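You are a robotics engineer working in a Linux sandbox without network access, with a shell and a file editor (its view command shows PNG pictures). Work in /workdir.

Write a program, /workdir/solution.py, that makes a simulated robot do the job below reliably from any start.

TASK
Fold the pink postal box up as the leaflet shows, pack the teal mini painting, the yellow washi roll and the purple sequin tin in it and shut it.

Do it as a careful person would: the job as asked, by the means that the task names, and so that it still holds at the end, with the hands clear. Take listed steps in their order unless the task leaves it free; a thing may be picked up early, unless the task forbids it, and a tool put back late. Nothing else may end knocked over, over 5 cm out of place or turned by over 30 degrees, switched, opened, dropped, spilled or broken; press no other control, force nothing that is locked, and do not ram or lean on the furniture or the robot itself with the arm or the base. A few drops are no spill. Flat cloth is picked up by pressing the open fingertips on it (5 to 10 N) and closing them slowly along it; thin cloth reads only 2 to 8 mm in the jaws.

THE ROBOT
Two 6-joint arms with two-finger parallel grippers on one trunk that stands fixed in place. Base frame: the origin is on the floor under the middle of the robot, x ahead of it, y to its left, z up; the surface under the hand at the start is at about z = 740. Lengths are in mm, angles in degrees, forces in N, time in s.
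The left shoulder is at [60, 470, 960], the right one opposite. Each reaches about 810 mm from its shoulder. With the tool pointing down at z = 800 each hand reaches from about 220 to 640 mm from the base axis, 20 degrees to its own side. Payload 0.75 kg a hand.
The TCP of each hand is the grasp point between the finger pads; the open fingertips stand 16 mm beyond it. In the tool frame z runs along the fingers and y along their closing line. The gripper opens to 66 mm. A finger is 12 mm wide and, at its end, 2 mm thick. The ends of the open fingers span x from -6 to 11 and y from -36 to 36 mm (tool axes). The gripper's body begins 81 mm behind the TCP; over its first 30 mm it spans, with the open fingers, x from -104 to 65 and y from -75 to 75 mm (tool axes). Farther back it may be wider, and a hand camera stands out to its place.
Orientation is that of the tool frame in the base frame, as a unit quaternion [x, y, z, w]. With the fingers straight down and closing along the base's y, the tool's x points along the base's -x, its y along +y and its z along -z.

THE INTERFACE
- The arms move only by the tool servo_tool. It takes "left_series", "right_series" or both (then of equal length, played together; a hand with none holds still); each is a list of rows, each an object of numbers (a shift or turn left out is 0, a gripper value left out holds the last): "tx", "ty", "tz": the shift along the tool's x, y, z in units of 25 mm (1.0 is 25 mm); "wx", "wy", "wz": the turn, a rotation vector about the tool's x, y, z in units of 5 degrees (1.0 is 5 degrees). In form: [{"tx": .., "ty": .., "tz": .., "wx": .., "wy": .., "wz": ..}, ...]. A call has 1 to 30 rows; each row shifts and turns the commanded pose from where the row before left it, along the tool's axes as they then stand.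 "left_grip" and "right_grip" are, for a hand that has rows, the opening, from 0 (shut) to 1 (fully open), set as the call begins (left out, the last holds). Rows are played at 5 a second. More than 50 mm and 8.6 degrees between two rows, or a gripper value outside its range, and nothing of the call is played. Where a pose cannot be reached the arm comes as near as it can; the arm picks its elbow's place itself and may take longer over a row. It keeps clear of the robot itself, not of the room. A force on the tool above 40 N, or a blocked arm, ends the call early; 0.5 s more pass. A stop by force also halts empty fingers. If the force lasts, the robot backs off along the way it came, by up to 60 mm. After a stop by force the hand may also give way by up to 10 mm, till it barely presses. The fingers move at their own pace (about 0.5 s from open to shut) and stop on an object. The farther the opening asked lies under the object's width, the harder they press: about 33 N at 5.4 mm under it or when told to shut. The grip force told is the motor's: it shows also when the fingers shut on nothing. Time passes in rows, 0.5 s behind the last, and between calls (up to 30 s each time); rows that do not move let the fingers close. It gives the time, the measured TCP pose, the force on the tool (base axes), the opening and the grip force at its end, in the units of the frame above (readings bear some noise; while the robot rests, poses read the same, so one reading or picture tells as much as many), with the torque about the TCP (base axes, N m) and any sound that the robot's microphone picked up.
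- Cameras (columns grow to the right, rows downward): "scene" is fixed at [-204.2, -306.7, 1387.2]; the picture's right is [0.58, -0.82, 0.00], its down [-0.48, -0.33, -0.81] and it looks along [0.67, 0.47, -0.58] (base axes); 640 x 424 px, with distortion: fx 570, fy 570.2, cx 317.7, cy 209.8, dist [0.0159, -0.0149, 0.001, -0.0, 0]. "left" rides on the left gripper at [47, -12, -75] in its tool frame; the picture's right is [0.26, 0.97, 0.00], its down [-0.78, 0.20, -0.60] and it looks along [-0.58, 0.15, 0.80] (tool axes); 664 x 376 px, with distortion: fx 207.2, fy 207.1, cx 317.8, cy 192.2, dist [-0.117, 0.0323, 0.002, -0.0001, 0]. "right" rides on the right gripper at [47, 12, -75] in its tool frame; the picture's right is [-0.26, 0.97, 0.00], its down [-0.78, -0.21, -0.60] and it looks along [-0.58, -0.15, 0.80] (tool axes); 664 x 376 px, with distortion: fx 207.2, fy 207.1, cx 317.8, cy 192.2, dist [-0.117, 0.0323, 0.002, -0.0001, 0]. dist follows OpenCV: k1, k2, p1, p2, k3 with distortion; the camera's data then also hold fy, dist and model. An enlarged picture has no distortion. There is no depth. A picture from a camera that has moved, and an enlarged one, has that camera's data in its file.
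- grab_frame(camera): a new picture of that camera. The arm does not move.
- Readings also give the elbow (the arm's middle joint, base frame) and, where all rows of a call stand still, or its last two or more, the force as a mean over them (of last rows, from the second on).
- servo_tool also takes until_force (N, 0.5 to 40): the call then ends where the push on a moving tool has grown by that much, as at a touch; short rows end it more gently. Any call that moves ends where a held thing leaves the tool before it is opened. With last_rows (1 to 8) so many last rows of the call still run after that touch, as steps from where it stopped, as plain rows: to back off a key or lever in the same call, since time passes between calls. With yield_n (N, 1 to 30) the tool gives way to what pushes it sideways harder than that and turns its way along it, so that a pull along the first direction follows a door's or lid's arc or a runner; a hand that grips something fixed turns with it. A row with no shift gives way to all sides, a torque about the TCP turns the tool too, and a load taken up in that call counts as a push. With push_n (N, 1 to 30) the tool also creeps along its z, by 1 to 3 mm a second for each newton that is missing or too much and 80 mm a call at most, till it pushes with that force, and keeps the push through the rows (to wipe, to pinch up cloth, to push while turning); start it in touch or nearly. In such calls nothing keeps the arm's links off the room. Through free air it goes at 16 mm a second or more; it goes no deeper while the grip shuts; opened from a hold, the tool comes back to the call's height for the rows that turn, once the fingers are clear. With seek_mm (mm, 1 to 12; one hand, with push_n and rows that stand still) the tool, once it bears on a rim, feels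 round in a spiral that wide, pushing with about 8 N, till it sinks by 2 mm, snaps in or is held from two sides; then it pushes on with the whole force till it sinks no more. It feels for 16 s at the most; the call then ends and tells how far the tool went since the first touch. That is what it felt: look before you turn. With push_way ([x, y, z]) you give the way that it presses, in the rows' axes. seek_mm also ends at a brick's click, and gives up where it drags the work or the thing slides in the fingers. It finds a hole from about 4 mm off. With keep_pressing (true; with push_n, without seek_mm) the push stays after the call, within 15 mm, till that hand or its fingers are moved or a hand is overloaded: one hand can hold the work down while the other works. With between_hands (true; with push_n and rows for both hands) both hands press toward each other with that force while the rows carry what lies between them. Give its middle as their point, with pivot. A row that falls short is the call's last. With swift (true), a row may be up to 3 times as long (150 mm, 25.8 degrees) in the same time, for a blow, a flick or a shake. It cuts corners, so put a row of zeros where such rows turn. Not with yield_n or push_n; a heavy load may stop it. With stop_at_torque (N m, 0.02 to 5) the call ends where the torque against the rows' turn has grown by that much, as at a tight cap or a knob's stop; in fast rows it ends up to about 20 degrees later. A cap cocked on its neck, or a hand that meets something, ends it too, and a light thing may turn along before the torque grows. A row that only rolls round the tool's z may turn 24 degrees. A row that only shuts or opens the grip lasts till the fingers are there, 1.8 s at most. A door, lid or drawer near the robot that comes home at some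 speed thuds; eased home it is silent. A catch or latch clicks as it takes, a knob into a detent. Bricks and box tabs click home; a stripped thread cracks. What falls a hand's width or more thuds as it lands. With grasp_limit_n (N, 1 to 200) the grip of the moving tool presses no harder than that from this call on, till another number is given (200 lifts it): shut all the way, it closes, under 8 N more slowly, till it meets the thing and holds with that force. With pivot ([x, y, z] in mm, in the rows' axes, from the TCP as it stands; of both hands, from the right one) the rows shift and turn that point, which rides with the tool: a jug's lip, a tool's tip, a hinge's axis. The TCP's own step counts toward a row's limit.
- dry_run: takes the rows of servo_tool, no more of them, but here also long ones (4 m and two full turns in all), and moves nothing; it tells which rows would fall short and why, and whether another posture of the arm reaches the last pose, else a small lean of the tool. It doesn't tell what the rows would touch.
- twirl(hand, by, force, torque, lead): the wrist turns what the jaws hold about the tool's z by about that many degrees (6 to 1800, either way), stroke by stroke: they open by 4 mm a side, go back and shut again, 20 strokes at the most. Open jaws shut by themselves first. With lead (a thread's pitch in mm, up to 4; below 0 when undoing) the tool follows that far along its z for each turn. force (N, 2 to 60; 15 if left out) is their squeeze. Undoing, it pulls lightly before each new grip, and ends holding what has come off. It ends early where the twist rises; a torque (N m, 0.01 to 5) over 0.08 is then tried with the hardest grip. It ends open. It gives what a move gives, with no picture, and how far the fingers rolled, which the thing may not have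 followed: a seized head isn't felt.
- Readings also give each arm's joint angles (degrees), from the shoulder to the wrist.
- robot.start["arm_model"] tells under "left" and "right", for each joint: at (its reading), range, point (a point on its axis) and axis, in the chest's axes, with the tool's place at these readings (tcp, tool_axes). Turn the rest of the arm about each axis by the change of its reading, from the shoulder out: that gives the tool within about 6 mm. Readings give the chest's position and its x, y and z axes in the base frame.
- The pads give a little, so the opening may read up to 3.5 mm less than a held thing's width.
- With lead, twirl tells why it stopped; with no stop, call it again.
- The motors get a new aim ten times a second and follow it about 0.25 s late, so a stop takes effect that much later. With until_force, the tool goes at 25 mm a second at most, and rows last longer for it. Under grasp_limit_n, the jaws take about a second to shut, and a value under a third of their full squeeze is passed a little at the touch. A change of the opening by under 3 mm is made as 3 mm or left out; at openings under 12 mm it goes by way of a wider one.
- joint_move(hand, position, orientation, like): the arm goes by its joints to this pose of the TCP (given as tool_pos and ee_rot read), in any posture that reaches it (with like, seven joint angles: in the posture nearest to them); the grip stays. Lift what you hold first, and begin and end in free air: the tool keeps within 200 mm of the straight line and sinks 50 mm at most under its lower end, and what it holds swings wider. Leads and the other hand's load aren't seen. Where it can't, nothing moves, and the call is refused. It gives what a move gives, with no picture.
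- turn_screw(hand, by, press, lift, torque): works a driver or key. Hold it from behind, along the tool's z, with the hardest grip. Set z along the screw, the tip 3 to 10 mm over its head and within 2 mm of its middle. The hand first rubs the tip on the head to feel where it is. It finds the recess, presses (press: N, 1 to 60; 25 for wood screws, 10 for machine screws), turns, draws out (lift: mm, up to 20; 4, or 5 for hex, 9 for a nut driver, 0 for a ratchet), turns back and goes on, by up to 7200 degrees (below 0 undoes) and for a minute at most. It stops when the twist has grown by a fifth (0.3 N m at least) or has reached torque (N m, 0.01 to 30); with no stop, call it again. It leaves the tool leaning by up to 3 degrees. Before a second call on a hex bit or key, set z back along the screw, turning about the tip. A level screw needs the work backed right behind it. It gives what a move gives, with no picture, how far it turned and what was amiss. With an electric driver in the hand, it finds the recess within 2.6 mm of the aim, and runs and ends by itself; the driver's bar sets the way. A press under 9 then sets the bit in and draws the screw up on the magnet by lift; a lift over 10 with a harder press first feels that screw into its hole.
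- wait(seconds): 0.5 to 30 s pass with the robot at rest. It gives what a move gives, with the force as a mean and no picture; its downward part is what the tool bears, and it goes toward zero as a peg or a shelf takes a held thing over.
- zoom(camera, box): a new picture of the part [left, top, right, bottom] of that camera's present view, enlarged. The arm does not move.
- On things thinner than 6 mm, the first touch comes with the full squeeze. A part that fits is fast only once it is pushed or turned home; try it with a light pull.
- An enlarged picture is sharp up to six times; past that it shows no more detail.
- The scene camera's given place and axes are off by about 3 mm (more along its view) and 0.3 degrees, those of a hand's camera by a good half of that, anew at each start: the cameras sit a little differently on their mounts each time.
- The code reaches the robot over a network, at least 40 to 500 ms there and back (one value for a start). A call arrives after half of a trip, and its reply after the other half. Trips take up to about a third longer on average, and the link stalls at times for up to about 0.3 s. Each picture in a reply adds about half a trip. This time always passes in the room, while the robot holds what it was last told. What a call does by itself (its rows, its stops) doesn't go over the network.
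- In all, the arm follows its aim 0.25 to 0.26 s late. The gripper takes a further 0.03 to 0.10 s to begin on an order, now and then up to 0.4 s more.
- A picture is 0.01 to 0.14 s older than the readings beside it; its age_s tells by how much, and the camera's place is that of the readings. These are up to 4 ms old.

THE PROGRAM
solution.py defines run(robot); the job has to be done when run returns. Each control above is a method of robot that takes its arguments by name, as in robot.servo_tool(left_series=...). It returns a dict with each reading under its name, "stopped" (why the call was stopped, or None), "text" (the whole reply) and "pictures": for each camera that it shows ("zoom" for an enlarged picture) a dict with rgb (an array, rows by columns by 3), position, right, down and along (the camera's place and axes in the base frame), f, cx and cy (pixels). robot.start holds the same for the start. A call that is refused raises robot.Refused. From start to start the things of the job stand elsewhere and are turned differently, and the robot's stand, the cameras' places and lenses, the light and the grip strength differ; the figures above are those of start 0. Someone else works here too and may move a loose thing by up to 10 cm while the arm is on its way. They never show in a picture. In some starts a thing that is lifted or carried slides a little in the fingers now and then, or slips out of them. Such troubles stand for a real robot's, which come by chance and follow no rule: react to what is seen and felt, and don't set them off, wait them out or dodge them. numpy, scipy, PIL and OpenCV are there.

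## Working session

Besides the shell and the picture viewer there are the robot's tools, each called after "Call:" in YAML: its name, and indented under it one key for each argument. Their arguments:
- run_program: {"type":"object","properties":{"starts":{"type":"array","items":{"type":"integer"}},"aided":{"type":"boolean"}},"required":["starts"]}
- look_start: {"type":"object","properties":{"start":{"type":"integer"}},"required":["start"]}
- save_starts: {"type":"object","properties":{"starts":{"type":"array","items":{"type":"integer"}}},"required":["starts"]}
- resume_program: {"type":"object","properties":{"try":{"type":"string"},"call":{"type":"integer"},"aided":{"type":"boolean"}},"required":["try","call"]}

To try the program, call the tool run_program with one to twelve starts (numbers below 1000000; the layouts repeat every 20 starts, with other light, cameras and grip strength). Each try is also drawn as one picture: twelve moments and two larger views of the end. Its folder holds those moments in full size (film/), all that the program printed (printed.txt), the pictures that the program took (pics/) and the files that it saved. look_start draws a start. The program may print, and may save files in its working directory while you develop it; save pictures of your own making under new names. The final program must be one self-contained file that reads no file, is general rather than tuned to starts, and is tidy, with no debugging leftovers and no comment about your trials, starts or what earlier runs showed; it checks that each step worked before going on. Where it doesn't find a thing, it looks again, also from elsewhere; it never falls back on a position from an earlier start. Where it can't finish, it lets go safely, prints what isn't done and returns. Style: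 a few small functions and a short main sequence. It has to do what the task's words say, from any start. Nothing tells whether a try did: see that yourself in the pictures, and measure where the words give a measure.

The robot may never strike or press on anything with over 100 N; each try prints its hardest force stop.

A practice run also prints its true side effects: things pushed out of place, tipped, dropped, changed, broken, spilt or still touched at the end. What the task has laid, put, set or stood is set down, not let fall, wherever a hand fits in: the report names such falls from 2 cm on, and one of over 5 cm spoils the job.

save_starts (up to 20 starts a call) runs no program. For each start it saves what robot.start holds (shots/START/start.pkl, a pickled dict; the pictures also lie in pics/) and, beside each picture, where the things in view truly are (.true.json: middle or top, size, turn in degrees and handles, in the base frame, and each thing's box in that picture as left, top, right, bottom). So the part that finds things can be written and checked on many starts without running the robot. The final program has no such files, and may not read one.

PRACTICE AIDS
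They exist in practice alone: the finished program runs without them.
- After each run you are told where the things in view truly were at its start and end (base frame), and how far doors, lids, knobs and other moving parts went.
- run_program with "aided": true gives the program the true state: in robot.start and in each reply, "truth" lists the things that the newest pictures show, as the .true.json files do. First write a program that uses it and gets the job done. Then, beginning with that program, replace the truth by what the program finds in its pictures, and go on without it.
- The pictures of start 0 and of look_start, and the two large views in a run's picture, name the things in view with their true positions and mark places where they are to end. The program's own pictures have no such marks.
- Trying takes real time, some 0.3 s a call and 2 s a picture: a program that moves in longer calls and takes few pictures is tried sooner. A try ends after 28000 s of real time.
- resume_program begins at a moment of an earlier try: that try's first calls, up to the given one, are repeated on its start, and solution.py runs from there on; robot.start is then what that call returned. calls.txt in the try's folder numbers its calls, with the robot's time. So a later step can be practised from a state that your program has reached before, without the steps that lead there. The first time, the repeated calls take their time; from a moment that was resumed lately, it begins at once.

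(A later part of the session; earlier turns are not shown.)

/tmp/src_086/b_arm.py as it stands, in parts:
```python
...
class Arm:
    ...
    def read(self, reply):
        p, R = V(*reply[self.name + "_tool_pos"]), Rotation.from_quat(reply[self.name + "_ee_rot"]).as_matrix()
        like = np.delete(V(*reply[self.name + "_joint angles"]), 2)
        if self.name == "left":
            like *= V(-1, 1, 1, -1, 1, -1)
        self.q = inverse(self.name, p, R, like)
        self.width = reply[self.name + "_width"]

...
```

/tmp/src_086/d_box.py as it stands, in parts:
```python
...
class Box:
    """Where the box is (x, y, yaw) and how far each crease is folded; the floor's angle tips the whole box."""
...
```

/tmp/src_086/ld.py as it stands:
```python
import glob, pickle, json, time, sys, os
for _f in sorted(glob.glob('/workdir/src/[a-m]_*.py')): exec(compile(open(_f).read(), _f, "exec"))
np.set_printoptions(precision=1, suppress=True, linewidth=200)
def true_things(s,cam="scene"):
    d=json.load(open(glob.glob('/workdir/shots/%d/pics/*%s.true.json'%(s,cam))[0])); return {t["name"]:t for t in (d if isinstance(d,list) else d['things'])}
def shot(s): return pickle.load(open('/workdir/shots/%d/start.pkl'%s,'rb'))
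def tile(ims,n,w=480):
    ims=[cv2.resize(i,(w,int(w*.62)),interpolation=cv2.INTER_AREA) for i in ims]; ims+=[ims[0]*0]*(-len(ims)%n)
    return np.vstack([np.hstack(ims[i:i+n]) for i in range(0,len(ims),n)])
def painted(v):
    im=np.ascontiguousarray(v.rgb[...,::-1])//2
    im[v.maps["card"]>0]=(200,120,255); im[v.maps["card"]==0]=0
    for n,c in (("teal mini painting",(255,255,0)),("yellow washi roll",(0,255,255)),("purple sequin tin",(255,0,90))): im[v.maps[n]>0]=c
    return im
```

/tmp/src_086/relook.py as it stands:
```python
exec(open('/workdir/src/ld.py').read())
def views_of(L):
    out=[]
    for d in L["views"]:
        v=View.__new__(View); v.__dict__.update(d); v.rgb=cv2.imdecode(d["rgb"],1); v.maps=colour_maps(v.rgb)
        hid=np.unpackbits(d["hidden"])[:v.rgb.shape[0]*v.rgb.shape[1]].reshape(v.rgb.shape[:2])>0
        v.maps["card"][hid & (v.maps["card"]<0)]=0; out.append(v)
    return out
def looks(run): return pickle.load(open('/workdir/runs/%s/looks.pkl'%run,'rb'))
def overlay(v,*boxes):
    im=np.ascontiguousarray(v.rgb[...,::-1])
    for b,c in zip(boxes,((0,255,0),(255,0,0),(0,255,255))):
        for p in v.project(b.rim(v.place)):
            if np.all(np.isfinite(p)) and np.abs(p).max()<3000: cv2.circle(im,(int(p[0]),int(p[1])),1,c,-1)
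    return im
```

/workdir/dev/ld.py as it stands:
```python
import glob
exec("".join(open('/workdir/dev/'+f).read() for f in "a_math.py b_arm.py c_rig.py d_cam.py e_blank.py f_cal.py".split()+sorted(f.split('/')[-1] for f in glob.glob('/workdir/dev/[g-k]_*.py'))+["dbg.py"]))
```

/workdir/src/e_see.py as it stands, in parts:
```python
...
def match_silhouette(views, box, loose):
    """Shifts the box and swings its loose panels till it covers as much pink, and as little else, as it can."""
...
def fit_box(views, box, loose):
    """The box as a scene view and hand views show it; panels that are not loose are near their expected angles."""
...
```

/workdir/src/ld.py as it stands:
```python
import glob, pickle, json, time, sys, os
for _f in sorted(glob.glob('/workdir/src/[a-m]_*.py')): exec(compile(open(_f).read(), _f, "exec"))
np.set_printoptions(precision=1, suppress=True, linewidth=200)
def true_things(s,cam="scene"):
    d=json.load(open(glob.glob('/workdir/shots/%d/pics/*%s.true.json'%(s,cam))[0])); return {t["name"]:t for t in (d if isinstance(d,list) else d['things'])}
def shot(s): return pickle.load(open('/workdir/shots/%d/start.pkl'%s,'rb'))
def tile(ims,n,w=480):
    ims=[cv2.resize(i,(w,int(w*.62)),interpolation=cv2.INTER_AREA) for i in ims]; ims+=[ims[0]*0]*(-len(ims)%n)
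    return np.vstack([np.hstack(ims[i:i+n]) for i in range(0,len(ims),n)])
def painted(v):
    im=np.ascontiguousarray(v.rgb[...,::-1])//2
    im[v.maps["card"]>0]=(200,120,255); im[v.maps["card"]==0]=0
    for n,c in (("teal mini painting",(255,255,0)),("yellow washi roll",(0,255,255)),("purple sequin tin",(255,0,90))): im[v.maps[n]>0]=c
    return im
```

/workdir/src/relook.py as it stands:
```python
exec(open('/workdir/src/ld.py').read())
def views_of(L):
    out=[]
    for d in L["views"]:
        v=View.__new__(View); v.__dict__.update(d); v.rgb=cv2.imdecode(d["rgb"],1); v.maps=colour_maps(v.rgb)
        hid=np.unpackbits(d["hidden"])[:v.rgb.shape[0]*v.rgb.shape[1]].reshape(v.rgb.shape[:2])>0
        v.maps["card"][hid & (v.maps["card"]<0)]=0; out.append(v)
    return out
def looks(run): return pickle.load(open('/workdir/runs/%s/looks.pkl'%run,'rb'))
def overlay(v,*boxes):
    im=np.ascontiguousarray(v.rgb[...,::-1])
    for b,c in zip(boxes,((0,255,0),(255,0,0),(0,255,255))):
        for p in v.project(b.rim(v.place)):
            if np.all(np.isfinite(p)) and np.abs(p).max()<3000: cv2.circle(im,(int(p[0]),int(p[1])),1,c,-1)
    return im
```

Call:
run_program:
  starts: [59,77,60,62,63,66,67,69,70,71]
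  aided: true

```text
start 59: the program ran to its end; ended at 1147 s after 495 calls; force stops 0; side effects: none; picture: runs/087_start59/film.png
truly, at the start (base frame, mm): pink postal box middle [370.0, 293.0, 749.0], turned 0.0 degrees; teal mini painting middle [474.0, -48.0, 756.0], turned -106.0 degrees; pink postal box inside top [370.0, 295.0, 751.0], turned 0.0 degrees; yellow washi roll middle [512.0, 37.0, 756.0], turned 109.0 degrees; purple sequin tin middle [481.0, 103.0, 756.0], turned -151.0 degrees; parcel project board middle [355.0, 300.0, 744.0], turned -90.0 degrees; pink postal box right side middle [477.0, 293.0, 749.0], turned to -0.0 degrees (shut 90.0, open 0.0); pink postal box front wall middle [370.0, 191.0, 749.0], turned to -0.0 degrees (shut 90.0, open 0.0); pink postal box back wall middle [370.0, 395.0, 749.0], turned to -0.0 degrees (shut 90.0, open 0.0); pink postal box inner wall middle [370.0, 115.0, 749.0], turned to 0.0 degrees (shut 90.0, open 0.0); pink postal box right front ear middle [476.0, 201.0, 749.0], turned to -0.0 degrees (shut 90.0, open 0.0); pink postal box left side middle [263.0, 293.0, 749.0], turned to -0.0 degrees (shut 90.0, open 0.0); pink postal box right back ear middle [476.0, 386.0, 749.0], turned to 0.0 degrees (shut 90.0, open 0.0); pink postal box wall top middle [370.0, 153.0, 749.0], turned to 0.0 degrees (shut 90.0, open 0.0); pink postal box left front ear middle [264.0, 201.0, 749.0], turned to -0.0 degrees (shut 90.0, open 0.0); pink postal box left back ear middle [264.0, 386.0, 749.0], turned to 0.0 degrees (shut 90.0, open 0.0)
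truly, at the end (base frame, mm): teal mini painting middle [349.0, 191.0, 759.0], turned -87.0 degrees; folded teal t-shirt middle [521.0, -509.0, 770.0], turned -89.0 degrees; folded teal t-shirt middle [526.0, -504.0, 750.0], turned -91.0 degrees; pink postal box back wall middle [369.0, 282.0, 785.0], turned to 88.2 degrees (shut 90.0, open 0.0); pink postal box lid middle [369.0, 221.0, 819.0], turned to 92.1 degrees (shut 90.0, open 0.0); pink postal box left lid wing middle [302.0, 219.0, 794.0], turned to 90.5 degrees (shut 90.0, open 0.0); parcel project board middle [355.0, 300.0, 744.0], turned -90.0 degrees; pink postal box left side middle [298.0, 215.0, 785.0], turned to 90.4 degrees (shut 90.0, open 0.0); pink postal box right lid wing middle [436.0, 218.0, 794.0], turned to 90.6 degrees (shut 90.0, open 0.0); pink postal box wall top middle [368.0, 151.0, 820.0], turned to 83.7 degrees (shut 90.0, open 0.0); pink postal box right side middle [440.0, 214.0, 785.0], turned to 90.1 degrees (shut 90.0, open 0.0)
truly, parts that move: pink postal box right side turns from 90 (shut) to 0 (open) degrees: -0 at the start, -0 to 147.6 on the way, 90.1 at the end; pink postal box front wall turns from 90 (shut) to 0 (open) degrees: -0 at the start, -2.4 to 90.4 on the way, 89.6 at the end; pink postal box back wall turns from 90 (shut) to 0 (open) degrees: -0 at the start, -1.2 to 90.5 on the way, 88.2 at the end; pink postal box inner wall turns from 90 (shut) to 0 (open) degrees: 0 at the start, 0 to 110.1 on the way, 95.7 at the end; pink postal box right front ear turns from 90 (shut) to 0 (open) degrees: -0 at the start, -26.3 to 157.6 on the way, 89.6 at the end; pink postal box left side turns from 90 (shut) to 0 (open) degrees: -0 at the start, -0 to 148.8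 on the way, 90.4 at the end; pink postal box right back ear turns from 90 (shut) to 0 (open) degrees: 0 at the start, -26.5 to 160.4 on the way, 90.2 at the end; pink postal box wall top turns from 90 (shut) to 0 (open) degrees: 0 at the start, -0.1 to 97.9 on the way, 83.7 at the end
FAILED [385] step 16 teal mini painting pack:1499/carry:1439 the teal mini painting is not in the left hand
DONE
steps 0:0 1:40 2:88 3:103 4:115 5:130 6:146 7:161 8:177 9:204 10:217 11:258 12:289 13:308 14:328 15:349 16:360 17:412 18:445 19:464 END call 495 real 1242 s

start 77: the program ran to its end; ended at 1116 s after 516 calls; force stops 0; side effects: none; picture: runs/087_start77/film.png
truly, at the start (base frame, mm): pink postal box middle [350.0, 184.0, 749.0], turned 0.0 degrees; teal mini painting middle [436.0, -219.0, 756.0], turned -100.0 degrees; pink postal box inside top [350.0, 185.0, 751.0], turned 0.0 degrees; yellow washi roll middle [511.0, -120.0, 753.0], turned -16.0 degrees; purple sequin tin middle [309.0, -106.0, 756.0], turned -25.0 degrees; pink postal box front wall middle [349.0, 82.0, 749.0], turned to -0.0 degrees (shut 90.0, open 0.0); pink postal box wall top middle [349.0, 44.0, 749.0], turned to 0.0 degrees (shut 90.0, open 0.0); parcel project board middle [335.0, 191.0, 744.0], turned -90.0 degrees; pink postal box left front ear middle [243.0, 92.0, 749.0], turned to -0.0 degrees (shut 90.0, open 0.0); pink postal box inner wall middle [348.0, 6.0, 749.0], turned to 0.0 degrees (shut 90.0, open 0.0); pink postal box left side middle [243.0, 185.0, 749.0], turned to -0.0 degrees (shut 90.0, open 0.0); pink postal box right front ear middle [456.0, 90.0, 749.0], turned to -0.0 degrees (shut 90.0, open 0.0); pink postal box right side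 middle [456.0, 183.0, 749.0], turned to -0.0 degrees (shut 90.0, open 0.0); pink postal box back wall middle [351.0, 286.0, 749.0], turned to -0.0 degrees (shut 90.0, open 0.0); pink postal box left back ear middle [244.0, 277.0, 749.0], turned to 0.0 degrees (shut 90.0, open 0.0); pink postal box right back ear middle [457.0, 276.0, 749.0], turned to 0.0 degrees (shut 90.0, open 0.0)
truly, at the end (base frame, mm): pink postal box middle [377.0, 216.0, 750.0], turned -1.0 degrees; pink postal box back wall middle [378.0, 284.0, 785.0], turned to 88.3 degrees (shut 90.0, open 0.0); pink postal box lid middle [377.0, 223.0, 819.0], turned to 92.6 degrees (shut 90.0, open 0.0); pink postal box left lid wing middle [310.0, 222.0, 794.0], turned to 90.5 degrees (shut 90.0, open 0.0); pink postal box left side middle [306.0, 217.0, 785.0], turned to 89.8 degrees (shut 90.0, open 0.0); pink postal box right lid wing middle [443.0, 219.0, 794.0], turned to 91.8 degrees (shut 90.0, open 0.0); pink postal box right side middle [449.0, 215.0, 785.0], turned to 89.9 degrees (shut 90.0, open 0.0); pink postal box wall top middle [376.0, 153.0, 819.0], turned to 94.7 degrees (shut 90.0, open 0.0)
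truly, parts that move: pink postal box front wall turns from 90 (shut) to 0 (open) degrees: -0 at the start, -2.2 to 90.4 on the way, 89.6 at the end; pink postal box wall top turns from 90 (shut) to 0 (open) degrees: 0 at the start, -0.1 to 97.3 on the way, 94.7 at the end; pink postal box left front ear turns from 90 (shut) to 0 (open) degrees: -0 at the start, -27.8 to 156.9 on the way, 89.6 at the end; pink postal box inner wall turns from 90 (shut) to 0 (open) degrees: 0 at the start, 0 to 110.3 on the way, 84.7 at the end; pink postal box left side turns from 90 (shut) to 0 (open) degrees: -0 at the start, -0 to 148.2 on the way, 89.8 at the end; pink postal box right front ear turns from 90 (shut) to 0 (open) degrees: -0 at the start, -23.9 to 158.8 on the way, 89.6 at the end; pink postal box right side turns from 90 (shut) to 0 (open) degrees: -0 at the start, -0 to 146.8 on the way, 89.9 at the end; pink postal box back wall turns from 90 (shut) to 0 (open) degrees: -0 at the start, -2 to 90.5 on the way, 88.3 at the end
FAILED [374] step 16 teal mini painting pack:1503/carry:1441/travel:373 stopped in row 5 (right hand): the held thing left the tool; the commanded pose is now the measured one
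DONE
steps 0:0 1:44 2:92 3:106 4:118 5:133 6:149 7:164 8:180 9:206 10:219 11:260 12:291 13:310 14:330 15:351 16:362 17:422 18:455 19:488 END call 516 real 1234 s

start 60: the program ran to its end; ended at 1161 s after 491 calls; force stops 0; side effects: none; picture: runs/087_start60/film.png
truly, at the start (base frame, mm): pink postal box middle [420.0, 243.0, 749.0], turned 0.0 degrees; teal mini painting middle [411.0, -80.0, 756.0], turned -3.0 degrees; pink postal box inside top [420.0, 245.0, 751.0], turned 0.0 degrees; yellow washi roll middle [310.0, -14.0, 756.0], turned -49.0 degrees; purple sequin tin middle [381.0, -186.0, 752.0], turned -7.0 degrees; pink postal box right back ear middle [526.0, 336.0, 749.0], turned to 0.0 degrees (shut 90.0, open 0.0); pink postal box back wall middle [420.0, 345.0, 749.0], turned to -0.0 degrees (shut 90.0, open 0.0); pink postal box right side middle [527.0, 243.0, 749.0], turned to -0.0 degrees (shut 90.0, open 0.0); pink postal box right lid wing middle [512.0, 445.0, 749.0], turned to 0.0 degrees (shut 90.0, open 0.0); pink postal box lid middle [420.0, 442.0, 749.0], turned to 0.0 degrees (shut 90.0, open 0.0); parcel project board middle [405.0, 250.0, 744.0], turned -90.0 degrees; pink postal box left back ear middle [314.0, 336.0, 749.0], turned to 0.0 degrees (shut 90.0, open 0.0); parcel leaflet middle [721.0, 250.0, 873.0], turned -101.0 degrees; pink postal box left lid wing middle [328.0, 445.0, 749.0], turned to 0.0 degrees (shut 90.0, open 0.0); pink postal box left side middle [313.0, 243.0, 749.0], turned to -0.0 degrees (shut 90.0, open 0.0); pink postal box right front ear middle [526.0, 151.0, 749.0], turned to -0.0 degrees (shut 90.0, open 0.0)
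truly, at the end (base frame, mm): teal mini painting middle [375.0, 190.0, 759.0], turned 91.0 degrees; pink postal box inside top [398.0, 213.0, 751.0], turned 0.0 degrees; pink postal box back wall middle [398.0, 279.0, 785.0], turned to 88.3 degrees (shut 90.0, open 0.0); pink postal box lid middle [398.0, 218.0, 818.0], turned to 93.1 degrees (shut 90.0, open 0.0); pink postal box left lid wing middle [332.0, 216.0, 793.0], turned to 91.7 degrees (shut 90.0, open 0.0); pink postal box left side middle [327.0, 211.0, 785.0], turned to 90.4 degrees (shut 90.0, open 0.0); parcel project board middle [405.0, 250.0, 744.0], turned -90.0 degrees
truly, parts that move: pink postal box right back ear turns from 90 (shut) to 0 (open) degrees: 0 at the start, -23.6 to 159.7 on the way, 90 at the end; pink postal box back wall turns from 90 (shut) to 0 (open) degrees: -0 at the start, -2.3 to 90.4 on the way, 88.3 at the end; pink postal box right side turns from 90 (shut) to 0 (open) degrees: -0 at the start, -0 to 146.6 on the way, 89.8 at the end; pink postal box right lid wing turns from 90 (shut) to 0 (open) degrees: 0 at the start, -0.7 to 155.3 on the way, 91.4 at the end; pink postal box lid turns from 90 (shut) to 0 (open) degrees: 0 at the start, -2 to 93.1 on the way, 93.1 at the end; pink postal box left back ear turns from 90 (shut) to 0 (open) degrees: 0 at the start, -25.6 to 159 on the way, 90.4 at the end; pink postal box left lid wing turns from 90 (shut) to 0 (open) degrees: 0 at the start, 0 to 156.5 on the way, 91.7 at the end; pink postal box left side turns from 90 (shut) to 0 (open) degrees: -0 at the start, -0 to 147.3 on the way, 90.4 at the end
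DONE
steps 0:0 1:41 2:89 3:104 4:116 5:131 6:146 7:161 8:177 9:204 10:220 11:262 12:293 13:312 14:332 15:353 16:364 17:405 18:427 19:463 END call 491 real 1280 s

start 62: the program ran to its end; ended at 1198 s after 456 calls; force stops 0; side effects: none; picture: runs/087_start62/film.png
truly, at the start (base frame, mm): pink postal box middle [464.0, 196.0, 749.0], turned 0.0 degrees; teal mini painting middle [567.0, -118.0, 756.0], turned -128.0 degrees; pink postal box inside top [464.0, 198.0, 751.0], turned 0.0 degrees; yellow washi roll middle [578.0, 19.0, 756.0], turned -15.0 degrees; purple sequin tin middle [459.0, -77.0, 756.0], turned -126.0 degrees; pink postal box left side middle [357.0, 196.0, 749.0], turned to -0.0 degrees (shut 90.0, open 0.0); pink postal box left back ear middle [357.0, 288.0, 749.0], turned to 0.0 degrees (shut 90.0, open 0.0); parcel project board middle [449.0, 203.0, 744.0], turned -90.0 degrees; pink postal box left front ear middle [358.0, 103.0, 749.0], turned to -0.0 degrees (shut 90.0, open 0.0); pink postal box back wall middle [463.0, 298.0, 749.0], turned to -0.0 degrees (shut 90.0, open 0.0); pink postal box inner wall middle [464.0, 18.0, 749.0], turned to 0.0 degrees (shut 90.0, open 0.0); pink postal box left lid wing middle [371.0, 397.0, 749.0], turned to 0.0 degrees (shut 90.0, open 0.0); pink postal box wall top middle [464.0, 56.0, 749.0], turned to 0.0 degrees (shut 90.0, open 0.0); pink postal box front wall middle [464.0, 94.0, 749.0], turned to -0.0 degrees (shut 90.0, open 0.0); pink postal box lid middle [463.0, 394.0, 749.0], turned to -0.0 degrees (shut 90.0, open 0.0); pink postal box right side middle [570.0, 196.0, 749.0], turned to -0.0 degrees (shut 90.0, open 0.0)
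truly, at the end (base frame, mm): pink postal box middle [385.0, 73.0, 749.0], turned 0.0 degrees; teal mini painting middle [568.0, -118.0, 756.0], turned -128.0 degrees; yellow washi roll middle [585.0, 18.0, 756.0], turned -18.0 degrees; purple sequin tin middle [459.0, -78.0, 756.0], turned -126.0 degrees; pink postal box left lid wing middle [321.0, 264.0, 808.0], turned to 91.9 degrees (shut 90.0, open 0.0); pink postal box lid flap middle [387.0, 326.0, 829.0], turned to 74.8 degrees (shut 90.0, open 0.0); pink postal box lid middle [387.0, 267.0, 784.0], turned to -0.5 degrees (shut 90.0, open 0.0); pink postal box left back ear middle [344.0, 136.0, 784.0], turned to 91.4 degrees (shut 90.0, open 0.0); pink postal box left side middle [314.0, 74.0, 785.0], turned to 90.5 degrees (shut 90.0, open 0.0); pink postal box right lid wing middle [453.0, 263.0, 808.0], turned to 91.4 degrees (shut 90.0, open 0.0); pink postal box back wall middle [386.0, 174.0, 759.0], turned to 15.2 degrees (shut 90.0, open 0.0)
truly, parts that move: pink postal box left side turns from 90 (shut) to 0 (open) degrees: -0 at the start, -0 to 147.9 on the way, 90.5 at the end; pink postal box left back ear turns from 90 (shut) to 0 (open) degrees: 0 at the start, -27.6 to 158.5 on the way, 91.4 at the end; pink postal box left front ear turns from 90 (shut) to 0 (open) degrees: -0 at the start, -27.3 to 157.1 on the way, 89.6 at the end; pink postal box back wall turns from 90 (shut) to 0 (open) degrees: -0 at the start, -2.8 to 36.8 on the way, 15.2 at the end; pink postal box inner wall turns from 90 (shut) to 0 (open) degrees: 0 at the start, 0 to 110.2 on the way, 95.6 at the end; pink postal box left lid wing turns from 90 (shut) to 0 (open) degrees: 0 at the start, 0 to 154.6 on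 the way, 91.9 at the end; pink postal box wall top turns from 90 (shut) to 0 (open) degrees: 0 at the start, -0.1 to 98 on the way, 83.8 at the end; pink postal box front wall turns from 90 (shut) to 0 (open) degrees: -0 at the start, -0.8 to 90.4 on the way, 89.6 at the end
FAILED [385] step 14 fold_flap:1293 the flap does not stay up
FAILED [419] step 14 fold_flap:1293 the flap does not stay up
FAILED [453] step 14 fold_flap:1293 the flap does not stay up
steps 0:0 1:44 2:98 3:115 4:130 5:147 6:163 7:181 8:198 9:226 10:239 11:281 12:317 13:339 14:361 END call 456 real 1308 s

start 63: the program ran to its end; ended at 1213 s after 522 calls; force stops 0; side effects: none; picture: runs/087_start63/film.png
truly, at the start (base frame, mm): pink postal box middle [406.0, 126.0, 749.0], turned -1.0 degrees; teal mini painting middle [530.0, -172.0, 756.0], turned 134.0 degrees; pink postal box inside top [406.0, 128.0, 751.0], turned -1.0 degrees; yellow washi roll middle [316.0, -191.0, 756.0], turned 122.0 degrees; purple sequin tin middle [452.0, -272.0, 756.0], turned -128.0 degrees; pink postal box left side middle [300.0, 127.0, 749.0], turned to -0.0 degrees (shut 90.0, open 0.0); pink postal box inner wall middle [404.0, -52.0, 749.0], turned to 0.0 degrees (shut 90.0, open 0.0); pink postal box left front ear middle [299.0, 35.0, 749.0], turned to -0.0 degrees (shut 90.0, open 0.0); pink postal box left back ear middle [301.0, 220.0, 749.0], turned to 0.0 degrees (shut 90.0, open 0.0); parcel project board middle [391.0, 133.0, 744.0], turned -91.0 degrees; pink postal box wall top middle [405.0, -14.0, 749.0], turned to 0.0 degrees (shut 90.0, open 0.0); pink postal box front wall middle [405.0, 24.0, 749.0], turned to -0.0 degrees (shut 90.0, open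 0.0); pink postal box back wall middle [407.0, 228.0, 749.0], turned to -0.0 degrees (shut 90.0, open 0.0); pink postal box right front ear middle [512.0, 32.0, 749.0], turned to -0.0 degrees (shut 90.0, open 0.0); pink postal box left lid wing middle [317.0, 329.0, 749.0], turned to 0.0 degrees (shut 90.0, open 0.0); pink postal box right side middle [513.0, 125.0, 749.0], turned to -0.0 degrees (shut 90.0, open 0.0)
truly, at the end (base frame, mm): pink postal box middle [398.0, 223.0, 749.0], turned 0.0 degrees; pink postal box inside top [398.0, 225.0, 751.0], turned 0.0 degrees; pink postal box back wall middle [398.0, 291.0, 785.0], turned to 88.2 degrees (shut 90.0, open 0.0); pink postal box lid middle [398.0, 231.0, 820.0], turned to 91.6 degrees (shut 90.0, open 0.0); pink postal box left lid wing middle [332.0, 228.0, 795.0], turned to 92.1 degrees (shut 90.0, open 0.0); pink postal box left side middle [327.0, 224.0, 785.0], turned to 91.0 degrees (shut 90.0, open 0.0); pink postal box right lid wing middle [464.0, 227.0, 795.0], turned to 91.3 degrees (shut 90.0, open 0.0)
truly, parts that move: pink postal box left side turns from 90 (shut) to 0 (open) degrees: -0 at the start, -0 to 148.2 on the way, 91 at the end; pink postal box inner wall turns from 90 (shut) to 0 (open) degrees: 0 at the start, 0 to 110.8 on the way, 97.2 at the end; pink postal box left front ear turns from 90 (shut) to 0 (open) degrees: -0 at the start, -27.8 to 157 on the way, 89.6 at the end; pink postal box left back ear turns from 90 (shut) to 0 (open) degrees: 0 at the start, -27.8 to 159.2 on the way, 90.6 at the end; pink postal box wall top turns from 90 (shut) to 0 (open) degrees: 0 at the start, -0.2 to 97.5 on the way, 82.1 at the end; pink postal box front wall turns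 from 90 (shut) to 0 (open) degrees: -0 at the start, -1.3 to 90.4 on the way, 89.7 at the end; pink postal box back wall turns from 90 (shut) to 0 (open) degrees: -0 at the start, -2.7 to 90.5 on the way, 88.2 at the end; pink postal box right front ear turns from 90 (shut) to 0 (open) degrees: -0 at the start, -25.1 to 158.3 on the way, 89.6 at the end
FAILED [89] step 1 start_sides:1537/start_side:964/raise_side:946/pull_side_up:937 the far side is not in the left hand
DONE
steps 0:0 1:44 2:110 3:125 4:137 5:152 6:168 7:183 8:199 9:226 10:239 11:280 12:311 13:330 14:350 15:371 16:383 17:422 18:458 19:494 END call 522 real 1286 s

start 66: the program ran to its end; ended at 1155 s after 516 calls; force stops 0; side effects: none; picture: runs/087_start66/film.png
truly, at the start (base frame, mm): pink postal box middle [456.0, 88.0, 749.0], turned 0.0 degrees; teal mini painting middle [528.0, -248.0, 756.0], turned -18.0 degrees; pink postal box inside top [456.0, 90.0, 751.0], turned 0.0 degrees; yellow washi roll middle [607.0, -195.0, 756.0], turned 98.0 degrees; purple sequin tin middle [344.0, -131.0, 756.0], turned -107.0 degrees; pink postal box left side middle [349.0, 89.0, 749.0], turned to -0.0 degrees (shut 90.0, open 0.0); pink postal box left back ear middle [350.0, 181.0, 749.0], turned to 0.0 degrees (shut 90.0, open 0.0); pink postal box inner wall middle [455.0, -90.0, 749.0], turned to 0.0 degrees (shut 90.0, open 0.0); pink postal box wall top middle [455.0, -52.0, 749.0], turned to 0.0 degrees (shut 90.0, open 0.0); parcel project board middle [441.0, 95.0, 744.0], turned -90.0 degrees; pink postal box left front ear middle [349.0, -4.0, 749.0], turned to -0.0 degrees (shut 90.0, open 0.0); pink postal box back wall middle [456.0, 190.0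, 749.0], turned to -0.0 degrees (shut 90.0, open 0.0); pink postal box left lid wing middle [365.0, 290.0, 749.0], turned to 0.0 degrees (shut 90.0, open 0.0); pink postal box front wall middle [455.0, -14.0, 749.0], turned to -0.0 degrees (shut 90.0, open 0.0); pink postal box lid middle [457.0, 286.0, 749.0], turned to -0.0 degrees (shut 90.0, open 0.0); pink postal box right side middle [562.0, 87.0, 749.0], turned to -0.0 degrees (shut 90.0, open 0.0)
truly, at the end (base frame, mm): pink postal box middle [398.0, 184.0, 749.0], turned 0.0 degrees; pink postal box back wall middle [398.0, 252.0, 785.0], turned to 88.3 degrees (shut 90.0, open 0.0); pink postal box lid middle [398.0, 191.0, 818.0], turned to 93.2 degrees (shut 90.0, open 0.0); pink postal box left lid wing middle [331.0, 189.0, 793.0], turned to 91.4 degrees (shut 90.0, open 0.0); pink postal box left side middle [326.0, 184.0, 785.0], turned to 90.4 degrees (shut 90.0, open 0.0)
truly, parts that move: pink postal box left side turns from 90 (shut) to 0 (open) degrees: -0 at the start, -0 to 147.5 on the way, 90.4 at the end; pink postal box left back ear turns from 90 (shut) to 0 (open) degrees: 0 at the start, -26.2 to 156.8 on the way, 90.3 at the end; pink postal box inner wall turns from 90 (shut) to 0 (open) degrees: 0 at the start, 0 to 109.8 on the way, 84.7 at the end; pink postal box wall top turns from 90 (shut) to 0 (open) degrees: 0 at the start, -0.1 to 98.1 on the way, 94.7 at the end; pink postal box left front ear turns from 90 (shut) to 0 (open) degrees: -0 at the start, -26 to 157.4 on the way, 89.6 at the end; pink postal box back wall turns from 90 (shut) to 0 (open) degrees: -0 at the start, -3.2 to 90.4 on the way, 88.3 at the end; pink postal box left lid wing turns from 90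 (shut) to 0 (open) degrees: 0 at the start, 0 to 155.2 on the way, 91.4 at the end; pink postal box front wall turns from 90 (shut) to 0 (open) degrees: -0 at the start, -1.6 to 90.4 on the way, 89.6 at the end
FAILED [89] step 1 start_sides:1537/start_side:964/raise_side:946/pull_side_up:937 the far side is not in the left hand
DONE
steps 0:0 1:44 2:110 3:125 4:137 5:152 6:168 7:183 8:199 9:226 10:239 11:282 12:313 13:332 14:352 15:373 16:384 17:419 18:452 19:485 END call 516 real 1275 s

start 67: the program ran to its end; ended at 1013 s after 468 calls; force stops 0; side effects: none; picture: runs/087_start67/film.png
truly, at the start (base frame, mm): pink postal box middle [407.0, 137.0, 749.0], turned -1.0 degrees; teal mini painting middle [304.0, -144.0, 756.0], turned 95.0 degrees; pink postal box inside top [407.0, 139.0, 751.0], turned -1.0 degrees; yellow washi roll middle [456.0, -269.0, 756.0], turned -95.0 degrees; purple sequin tin middle [442.0, -175.0, 756.0], turned 77.0 degrees; pink postal box left side middle [300.0, 139.0, 749.0], turned to -0.0 degrees (shut 90.0, open 0.0); pink postal box left front ear middle [299.0, 46.0, 749.0], turned to -0.0 degrees (shut 90.0, open 0.0); pink postal box inner wall middle [404.0, -41.0, 749.0], turned to 0.0 degrees (shut 90.0, open 0.0); pink postal box left back ear middle [302.0, 232.0, 749.0], turned to 0.0 degrees (shut 90.0, open 0.0); parcel project board middle [392.0, 144.0, 744.0], turned -91.0 degrees; pink postal box front wall middle [405.0, 35.0, 749.0], turned to -0.0 degrees (shut 90.0, open 0.0); pink postal box wall top middle [405.0, -3.0, 749.0], turned to 0.0 degrees (shut 90.0, open 0.0); pink postal box back wall middle [409.0, 239.0, 749.0], turned to -0.0 degrees (shut 90.0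, open 0.0); pink postal box left lid wing middle [318.0, 340.0, 749.0], turned to 0.0 degrees (shut 90.0, open 0.0); pink postal box right side middle [514.0, 135.0, 749.0], turned to -0.0 degrees (shut 90.0, open 0.0); pink postal box right front ear middle [512.0, 43.0, 749.0], turned to -0.0 degrees (shut 90.0, open 0.0)
truly, at the end (base frame, mm): pink postal box middle [396.0, 218.0, 749.0], turned 0.0 degrees; teal mini painting middle [307.0, -144.0, 756.0], turned 93.0 degrees; pink postal box inside top [396.0, 220.0, 751.0], turned 0.0 degrees; yellow washi roll middle [456.0, -269.0, 756.0], turned -95.0 degrees; purple sequin tin middle [442.0, -175.0, 756.0], turned 77.0 degrees; pink postal box lid flap middle [396.0, 472.0, 834.0], turned to 70.4 degrees (shut 90.0, open 0.0); pink postal box right lid wing middle [462.0, 407.0, 812.0], turned to 91.7 degrees (shut 90.0, open 0.0); pink postal box left lid wing middle [329.0, 407.0, 812.0], turned to 91.1 degrees (shut 90.0, open 0.0); pink postal box lid middle [396.0, 411.0, 787.0], turned to -0.9 degrees (shut 90.0, open 0.0); parcel project board middle [392.0, 144.0, 744.0], turned -91.0 degrees; pink postal box front wall middle [396.0, 151.0, 785.0], turned to 89.7 degrees (shut 90.0, open 0.0); pink postal box wall top middle [396.0, 155.0, 820.0], turned to 81.3 degrees (shut 90.0, open 0.0); pink postal box inner wall middle [396.0, 158.0, 786.0], turned to 98.0 degrees (shut 90.0, open 0.0); pink postal box back wall middle [396.0, 318.0, 760.0], turned to 16.9 degrees (shut 90.0, open 0.0); pink postal box left back ear middle [354.0, 280.0, 784.0], turned to 91.9 degrees (shut 90.0, open 0.0); pink postal box right back ear middle [438.0, 280.0, 784.0], turned to 92.4 degrees (shut 90.0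, open 0.0)
truly, parts that move: pink postal box left side turns from 90 (shut) to 0 (open) degrees: -0 at the start, -0 to 148.4 on the way, 90.5 at the end; pink postal box left front ear turns from 90 (shut) to 0 (open) degrees: -0 at the start, -27.8 to 156.8 on the way, 89.6 at the end; pink postal box inner wall turns from 90 (shut) to 0 (open) degrees: 0 at the start, 0 to 110.3 on the way, 98 at the end; pink postal box left back ear turns from 90 (shut) to 0 (open) degrees: 0 at the start, -27.8 to 159.2 on the way, 91.9 at the end; pink postal box front wall turns from 90 (shut) to 0 (open) degrees: -0 at the start, -1.6 to 90.4 on the way, 89.7 at the end; pink postal box wall top turns from 90 (shut) to 0 (open) degrees: 0 at the start, -0.1 to 97.9 on the way, 81.3 at the end; pink postal box back wall turns from 90 (shut) to 0 (open) degrees: -0 at the start, -2.7 to 29.9 on the way, 16.9 at the end; pink postal box left lid wing turns from 90 (shut) to 0 (open) degrees: 0 at the start, -0.6 to 155.2 on the way, 91.1 at the end
FAILED [65] step 1 start_sides:1537/start_side:964/raise_side:946/pull_side_up:937 the near side is not in the left hand
FAILED [399] step 16 teal mini painting pack:1503/carry:1445/set_down:1429 a pose was out of reach
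FAILED [432] step 16 teal mini painting pack:1503/carry:1445/set_down:1429 a pose was out of reach
FAILED [465] step 16 teal mini painting pack:1503/carry:1445/set_down:1429 a pose was out of reach
steps 0:0 1:44 2:106 3:120 4:132 5:147 6:163 7:178 8:194 9:221 10:234 11:275 12:306 13:325 14:345 15:366 16:377 END call 468 real 1112 s

start 69: the program ran to its end; ended at 1188 s after 510 calls; force stops 0; side effects: none; picture: runs/087_start69/film.png
truly, at the start (base frame, mm): pink postal box middle [360.0, 220.0, 749.0], turned -1.0 degrees; teal mini painting middle [316.0, -201.0, 754.0], turned -110.0 degrees; pink postal box inside top [360.0, 222.0, 751.0], turned -1.0 degrees; yellow washi roll middle [352.0, -104.0, 756.0], turned 89.0 degrees; purple sequin tin middle [485.0, -137.0, 756.0], turned -167.0 degrees; pink postal box back wall middle [362.0, 322.0, 749.0], turned to -0.0 degrees (shut 90.0, open 0.0); parcel project board middle [345.0, 227.0, 744.0], turned -91.0 degrees; pink postal box right side middle [466.0, 218.0, 749.0], turned to -0.0 degrees (shut 90.0, open 0.0); pink postal box right back ear middle [468.0, 311.0, 749.0], turned to 0.0 degrees (shut 90.0, open 0.0); pink postal box left side middle [253.0, 222.0, 749.0], turned to -0.0 degrees (shut 90.0, open 0.0); pink postal box left back ear middle [255.0, 315.0, 749.0], turned to 0.0 degrees (shut 90.0, open 0.0); pink postal box front wall middle [358.0, 118.0, 749.0], turned to -0.0 degrees (shut 90.0, open 0.0); pink postal box right front ear middle [464.0, 125.0, 749.0], turned to -0.0 degrees (shut 90.0, open 0.0); pink postal box lid middle [364.0, 418.0, 749.0], turned to 0.0 degrees (shut 90.0, open 0.0); pink postal box left front ear middle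 [251.0, 130.0, 749.0], turned to -0.0 degrees (shut 90.0, open 0.0); pink postal box wall top middle [357.0, 80.0, 749.0], turned to 0.0 degrees (shut 90.0, open 0.0)
truly, at the end (base frame, mm): teal mini painting middle [341.0, 206.0, 759.0], turned -89.0 degrees; folded teal t-shirt middle [521.0, -609.0, 770.0], turned -89.0 degrees; folded teal t-shirt middle [526.0, -604.0, 750.0], turned -91.0 degrees; pink postal box back wall middle [361.0, 294.0, 785.0], turned to 88.2 degrees (shut 90.0, open 0.0); pink postal box lid middle [361.0, 234.0, 819.0], turned to 92.1 degrees (shut 90.0, open 0.0); pink postal box left lid wing middle [295.0, 230.0, 794.0], turned to 91.2 degrees (shut 90.0, open 0.0); pink postal box left side middle [290.0, 226.0, 785.0], turned to 90.3 degrees (shut 90.0, open 0.0); pink postal box right lid wing middle [428.0, 232.0, 794.0], turned to 91.6 degrees (shut 90.0, open 0.0); pink postal box wall top middle [362.0, 163.0, 820.0], turned to 83.5 degrees (shut 90.0, open 0.0); pink postal box right side middle [433.0, 227.0, 785.0], turned to 89.5 degrees (shut 90.0, open 0.0); parcel project board middle [345.0, 227.0, 744.0], turned -91.0 degrees
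truly, parts that move: pink postal box back wall turns from 90 (shut) to 0 (open) degrees: -0 at the start, -2.3 to 90.5 on the way, 88.2 at the end; pink postal box right side turns from 90 (shut) to 0 (open) degrees: -0 at the start, -0 to 147.1 on the way, 89.5 at the end; pink postal box right back ear turns from 90 (shut) to 0 (open) degrees: 0 at the start, -25 to 159.8 on the way, 89.6 at the end; pink postal box left side turns from 90 (shut) to 0 (open) degrees: -0 at the start, -0.1 to 148.5 on the way, 90.3 at the end; pink postal box left back ear turns from 90 (shut) to 0 (open) degrees: 0 at the start, -27.9 to 157.1 on the way, 90.1 at the end; pink postal box front wall turns from 90 (shut) to 0 (open) degrees: -0 at the start, -0.4 to 90.4 on the way, 89.6 at the end; pink postal box right front ear turns from 90 (shut) to 0 (open) degrees: -0 at the start, -24.7 to 158.1 on the way, 89.6 at the end; pink postal box lid turns from 90 (shut) to 0 (open) degrees: 0 at the start, -2.2 to 92.4 on the way, 92.1 at the end
FAILED [63] step 1 start_sides:1537/start_side:964/raise_side:946/pull_side_up:937 the far side is not in the left hand
DONE
steps 0:0 1:42 2:104 3:119 4:131 5:146 6:162 7:177 8:193 9:220 10:233 11:276 12:307 13:326 14:346 15:367 16:378 17:413 18:446 19:479 END call 510 real 1292 s

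start 70: the program ran to its end; ended at 1149 s after 534 calls; force stops 0; side effects: none; picture: runs/087_start70/film.png
truly, at the start (base frame, mm): pink postal box middle [358.0, 238.0, 749.0], turned 2.0 degrees; teal mini painting middle [402.0, -25.0, 756.0], turned -95.0 degrees; pink postal box inside top [358.0, 239.0, 751.0], turned 2.0 degrees; yellow washi roll middle [353.0, -100.0, 756.0], turned 103.0 degrees; purple sequin tin middle [428.0, -187.0, 752.0], turned 37.0 degrees; parcel project board middle [343.0, 244.0, 744.0], turned -88.0 degrees; pink postal box right side middle [464.0, 241.0, 749.0], turned to -0.0 degrees (shut 90.0, open 0.0); pink postal box front wall middle [361.0, 136.0, 749.0], turned to -0.0 degrees (shut 90.0, open 0.0); pink postal box inner wall middle [363.0, 60.0, 749.0], turned to 0.0 degrees (shut 90.0, open 0.0); pink postal box back wall middle [355.0, 340.0, 749.0], turned to -0.0 degrees (shut 90.0, open 0.0); pink postal box left side middle [251.0, 235.0, 749.0], turned to -0.0 degrees (shut 90.0, open 0.0); pink postal box right front ear middle [467.0, 148.0, 749.0], turned to -0.0 degrees (shut 90.0, open 0.0); pink postal box right back ear middle [462.0, 334.0, 749.0], turned to 0.0 degrees (shut 90.0, open 0.0); pink postal box wall top middle [362.0, 98.0, 749.0], turned to 0.0 degrees (shut 90.0, open 0.0); pink postal box left front ear middle [254.0, 142.0, 749.0], turned to -0.0 degrees (shut 90.0, open 0.0); pink postal box left back ear middle [249.0, 328.0, 749.0], turned to 0.0 degrees (shut 90.0, open 0.0)
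truly, at the end (base frame, mm): pink postal box middle [357.0, 206.0, 750.0], turned -1.0 degrees; pink postal box back wall middle [358.0, 273.0, 785.0], turned to 88.4 degrees (shut 90.0, open 0.0); pink postal box lid middle [357.0, 213.0, 816.0], turned to 94.6 degrees (shut 90.0, open 0.0); pink postal box left lid wing middle [291.0, 212.0, 791.0], turned to 91.1 degrees (shut 90.0, open 0.0); pink postal box left side middle [286.0, 206.0, 785.0], turned to 90.4 degrees (shut 90.0, open 0.0); parcel project board middle [343.0, 243.0, 744.0], turned -88.0 degrees; pink postal box right lid wing middle [424.0, 210.0, 791.0], turned to 91.2 degrees (shut 90.0, open 0.0); folded teal t-shirt middle [521.0, -559.0, 770.0], turned -89.0 degrees
truly, parts that move: pink postal box right side turns from 90 (shut) to 0 (open) degrees: -0 at the start, -0 to 146.6 on the way, 89.8 at the end; pink postal box front wall turns from 90 (shut) to 0 (open) degrees: -0 at the start, -1.6 to 90.4 on the way, 89.6 at the end; pink postal box inner wall turns from 90 (shut) to 0 (open) degrees: 0 at the start, 0 to 109.8 on the way, 84.7 at the end; pink postal box back wall turns from 90 (shut) to 0 (open) degrees: -0 at the start, -2.8 to 90.4 on the way, 88.4 at the end; pink postal box left side turns from 90 (shut) to 0 (open) degrees: -0 at the start, -0 to 147.3 on the way, 90.4 at the end; pink postal box right front ear turns from 90 (shut) to 0 (open) degrees: -0 at the start, -23.5 to 158.1 on the way, 89.6 at the end; pink postal box right back ear turns from 90 (shut) to 0 (open) degrees: 0 at the start, -23.7 to 159.4 on the way, 90.1 at the end; pink postal box wall top turns from 90 (shut) to 0 (open) degrees: 0 at the start, -0.1 to 97.2 on the way, 94.7 at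 the end
FAILED [442] step 18 purple sequin tin pack:1503/carry:1439 the purple sequin tin is not in the right hand
FAILED [477] step 18 purple sequin tin pack:1499/carry:1441/travel:373 stopped in row 10 (left hand): the held thing left the tool; the commanded pose is now the measured one
DONE
steps 0:0 1:42 2:90 3:105 4:117 5:132 6:148 7:163 8:179 9:206 10:219 11:261 12:292 13:311 14:331 15:352 16:363 17:398 18:431 19:504 END call 534 real 1264 s

start 71: the program ran to its end; ended at 1082 s after 489 calls; force stops 0; side effects: none; picture: runs/087_start71/film.png
truly, at the start (base frame, mm): pink postal box middle [357.0, 182.0, 749.0], turned 0.0 degrees; teal mini painting middle [474.0, -96.0, 756.0], turned -101.0 degrees; pink postal box inside top [357.0, 184.0, 751.0], turned 0.0 degrees; yellow washi roll middle [274.0, -185.0, 756.0], turned 154.0 degrees; purple sequin tin middle [427.0, -180.0, 756.0], turned 17.0 degrees; pink postal box inner wall middle [357.0, 4.0, 749.0], turned to 0.0 degrees (shut 90.0, open 0.0); pink postal box left front ear middle [250.0, 89.0, 749.0], turned to -0.0 degrees (shut 90.0, open 0.0); pink postal box left side middle [250.0, 182.0, 749.0], turned to -0.0 degrees (shut 90.0, open 0.0); pink postal box wall top middle [357.0, 42.0, 749.0], turned to 0.0 degrees (shut 90.0, open 0.0); pink postal box front wall middle [357.0, 80.0, 749.0], turned to -0.0 degrees (shut 90.0, open 0.0); parcel project board middle [342.0, 189.0, 744.0], turned -90.0 degrees; pink postal box left back ear middle [251.0, 275.0, 749.0], turned to 0.0 degrees (shut 90.0, open 0.0); pink postal box right front ear middle [463.0, 89.0, 749.0], turned to -0.0 degrees (shut 90.0, open 0.0); pink postal box back wall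 middle [357.0, 284.0, 749.0], turned to -0.0 degrees (shut 90.0, open 0.0); pink postal box right side middle [464.0, 182.0, 749.0], turned to -0.0 degrees (shut 90.0, open 0.0); pink postal box right back ear middle [463.0, 275.0, 749.0], turned to 0.0 degrees (shut 90.0, open 0.0)
truly, at the end (base frame, mm): pink postal box middle [360.0, 210.0, 750.0], turned -1.0 degrees; pink postal box back wall middle [361.0, 277.0, 785.0], turned to 88.3 degrees (shut 90.0, open 0.0); pink postal box lid middle [360.0, 217.0, 818.0], turned to 93.4 degrees (shut 90.0, open 0.0); pink postal box left lid wing middle [294.0, 215.0, 793.0], turned to 90.3 degrees (shut 90.0, open 0.0); pink postal box left side middle [289.0, 210.0, 785.0], turned to 90.5 degrees (shut 90.0, open 0.0); pink postal box right lid wing middle [427.0, 214.0, 793.0], turned to 91.7 degrees (shut 90.0, open 0.0)
truly, parts that move: pink postal box inner wall turns from 90 (shut) to 0 (open) degrees: 0 at the start, 0 to 109.9 on the way, 84.7 at the end; pink postal box left front ear turns from 90 (shut) to 0 (open) degrees: -0 at the start, -28.3 to 156.9 on the way, 89.6 at the end; pink postal box left side turns from 90 (shut) to 0 (open) degrees: -0 at the start, -0 to 148.7 on the way, 90.5 at the end; pink postal box wall top turns from 90 (shut) to 0 (open) degrees: 0 at the start, -0.1 to 97 on the way, 94.7 at the end; pink postal box front wall turns from 90 (shut) to 0 (open) degrees: -0 at the start, -2.4 to 90.4 on the way, 89.6 at the end; pink postal box left back ear turns from 90 (shut) to 0 (open) degrees: 0 at the start, -28.7 to 157.1 on the way, 90.2 at the end; pink postal box right front ear turns from 90 (shut) to 0 (open) degrees: -0 at the start, -23.3 to 156.9 on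 the way, 89.6 at the end; pink postal box back wall turns from 90 (shut) to 0 (open) degrees: -0 at the start, -2.6 to 90.4 on the way, 88.3 at the end
DONE
steps 0:0 1:41 2:89 3:104 4:116 5:131 6:146 7:161 8:177 9:204 10:217 11:258 12:289 13:308 14:328 15:349 16:360 17:395 18:428 19:461 END call 489 real 1216 s
```

```bash
cd /workdir/src; grep -E "LOOK" /workdir/runs/087_start62/log.txt | cut -c1-130 | tail -17 | head -12; cat > t2.py <<'E'
exec(open('relook.py').read())
L=[l for l in looks(sys.argv[1]) if l["n"]==int(sys.argv[2])][0]
vs=views_of(L); b=Box(*L["box"]); t=Box(*L["true"])
m=match_silhouette(vs,b,L["loose"]); g=fit_box(vs,b,L["loose"])
for x in (b,t,m,g): print(x.spot,[round(x.angles[k]) for k in L["loose"]])
cv2.imwrite('/tmp/o.png',tile([overlay(v,t,g) for v in vs[:2]]+[painted(v) for v in vs[:2]],2,560))
E
python3 t2.py 087_start62 385
```

```text
[281]   LOOK [395.6  65.4  -0.6] err [-0.3  0.6 -0.1] F=87(-3)
[286]   LOOK [395.7  65.3  -0.6] err [-0.2  0.5 -0.1] B=1(+1)
[295]   LOOK [396.3  63.8  -2.2] err [-0.3  1.1 -0.4] B=2(+3)
[304]   LOOK [396.4  65.3  -2. ] err [-1.   0.7 -0.1] floor=31(-1)
[317]   LOOK [395.4  64.9  -1.8] err [-0.   0.3 -0.4] B=37(+0) L=-0(-0)
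[323]   LOOK [395.4  66.4  -2.1] err [-0.6  0.6 -0.3] B=38(+2) L=-1(-1) wn=1(+0)
[339]   LOOK [394.7  68.4  -2.4] err [-0.1  1.4 -0.3] B=33(+3) L=-2(-2) fl=-21(+1) wn=91(-1)
[345]   LOOK [391.3  69.9  -0.2] err [ 0.1  0.2 -0. ] B=32(+2) L=-2(-1) wf=0(-0)
[361]   LOOK [390.1  70.2   0. ] err [ 0.2  0.4 -0.1] B=30(+3) L=-2(-2) fl=-23(-0) wf=92(+1)
[367]   LOOK [390.2  73.1  -0.2] err [ 0.1  1.4 -0.3] B=32(+4) L=-2(-2) fl=-23(-0)
[385]   LOOK [389.4  73.2   0.2] err [0.2 0.5 0.2] B=17(-0) L=10(+11) fl=17(-54)
[393]   LOOK [389.8  73.4  -0. ] err [0.5 0.8 0.1] T=77(-5) B=17(-1) L=0(+1) fl=20(-51)
[390.2  73.1  -0.2] [35, 2, 70]
[389.2  72.6  -0.1] [18, 0, 71]
[390.2  73.1   0.4] [15, 15, 8]
[389.4  73.2   0.2] [17, 10, 17]
```

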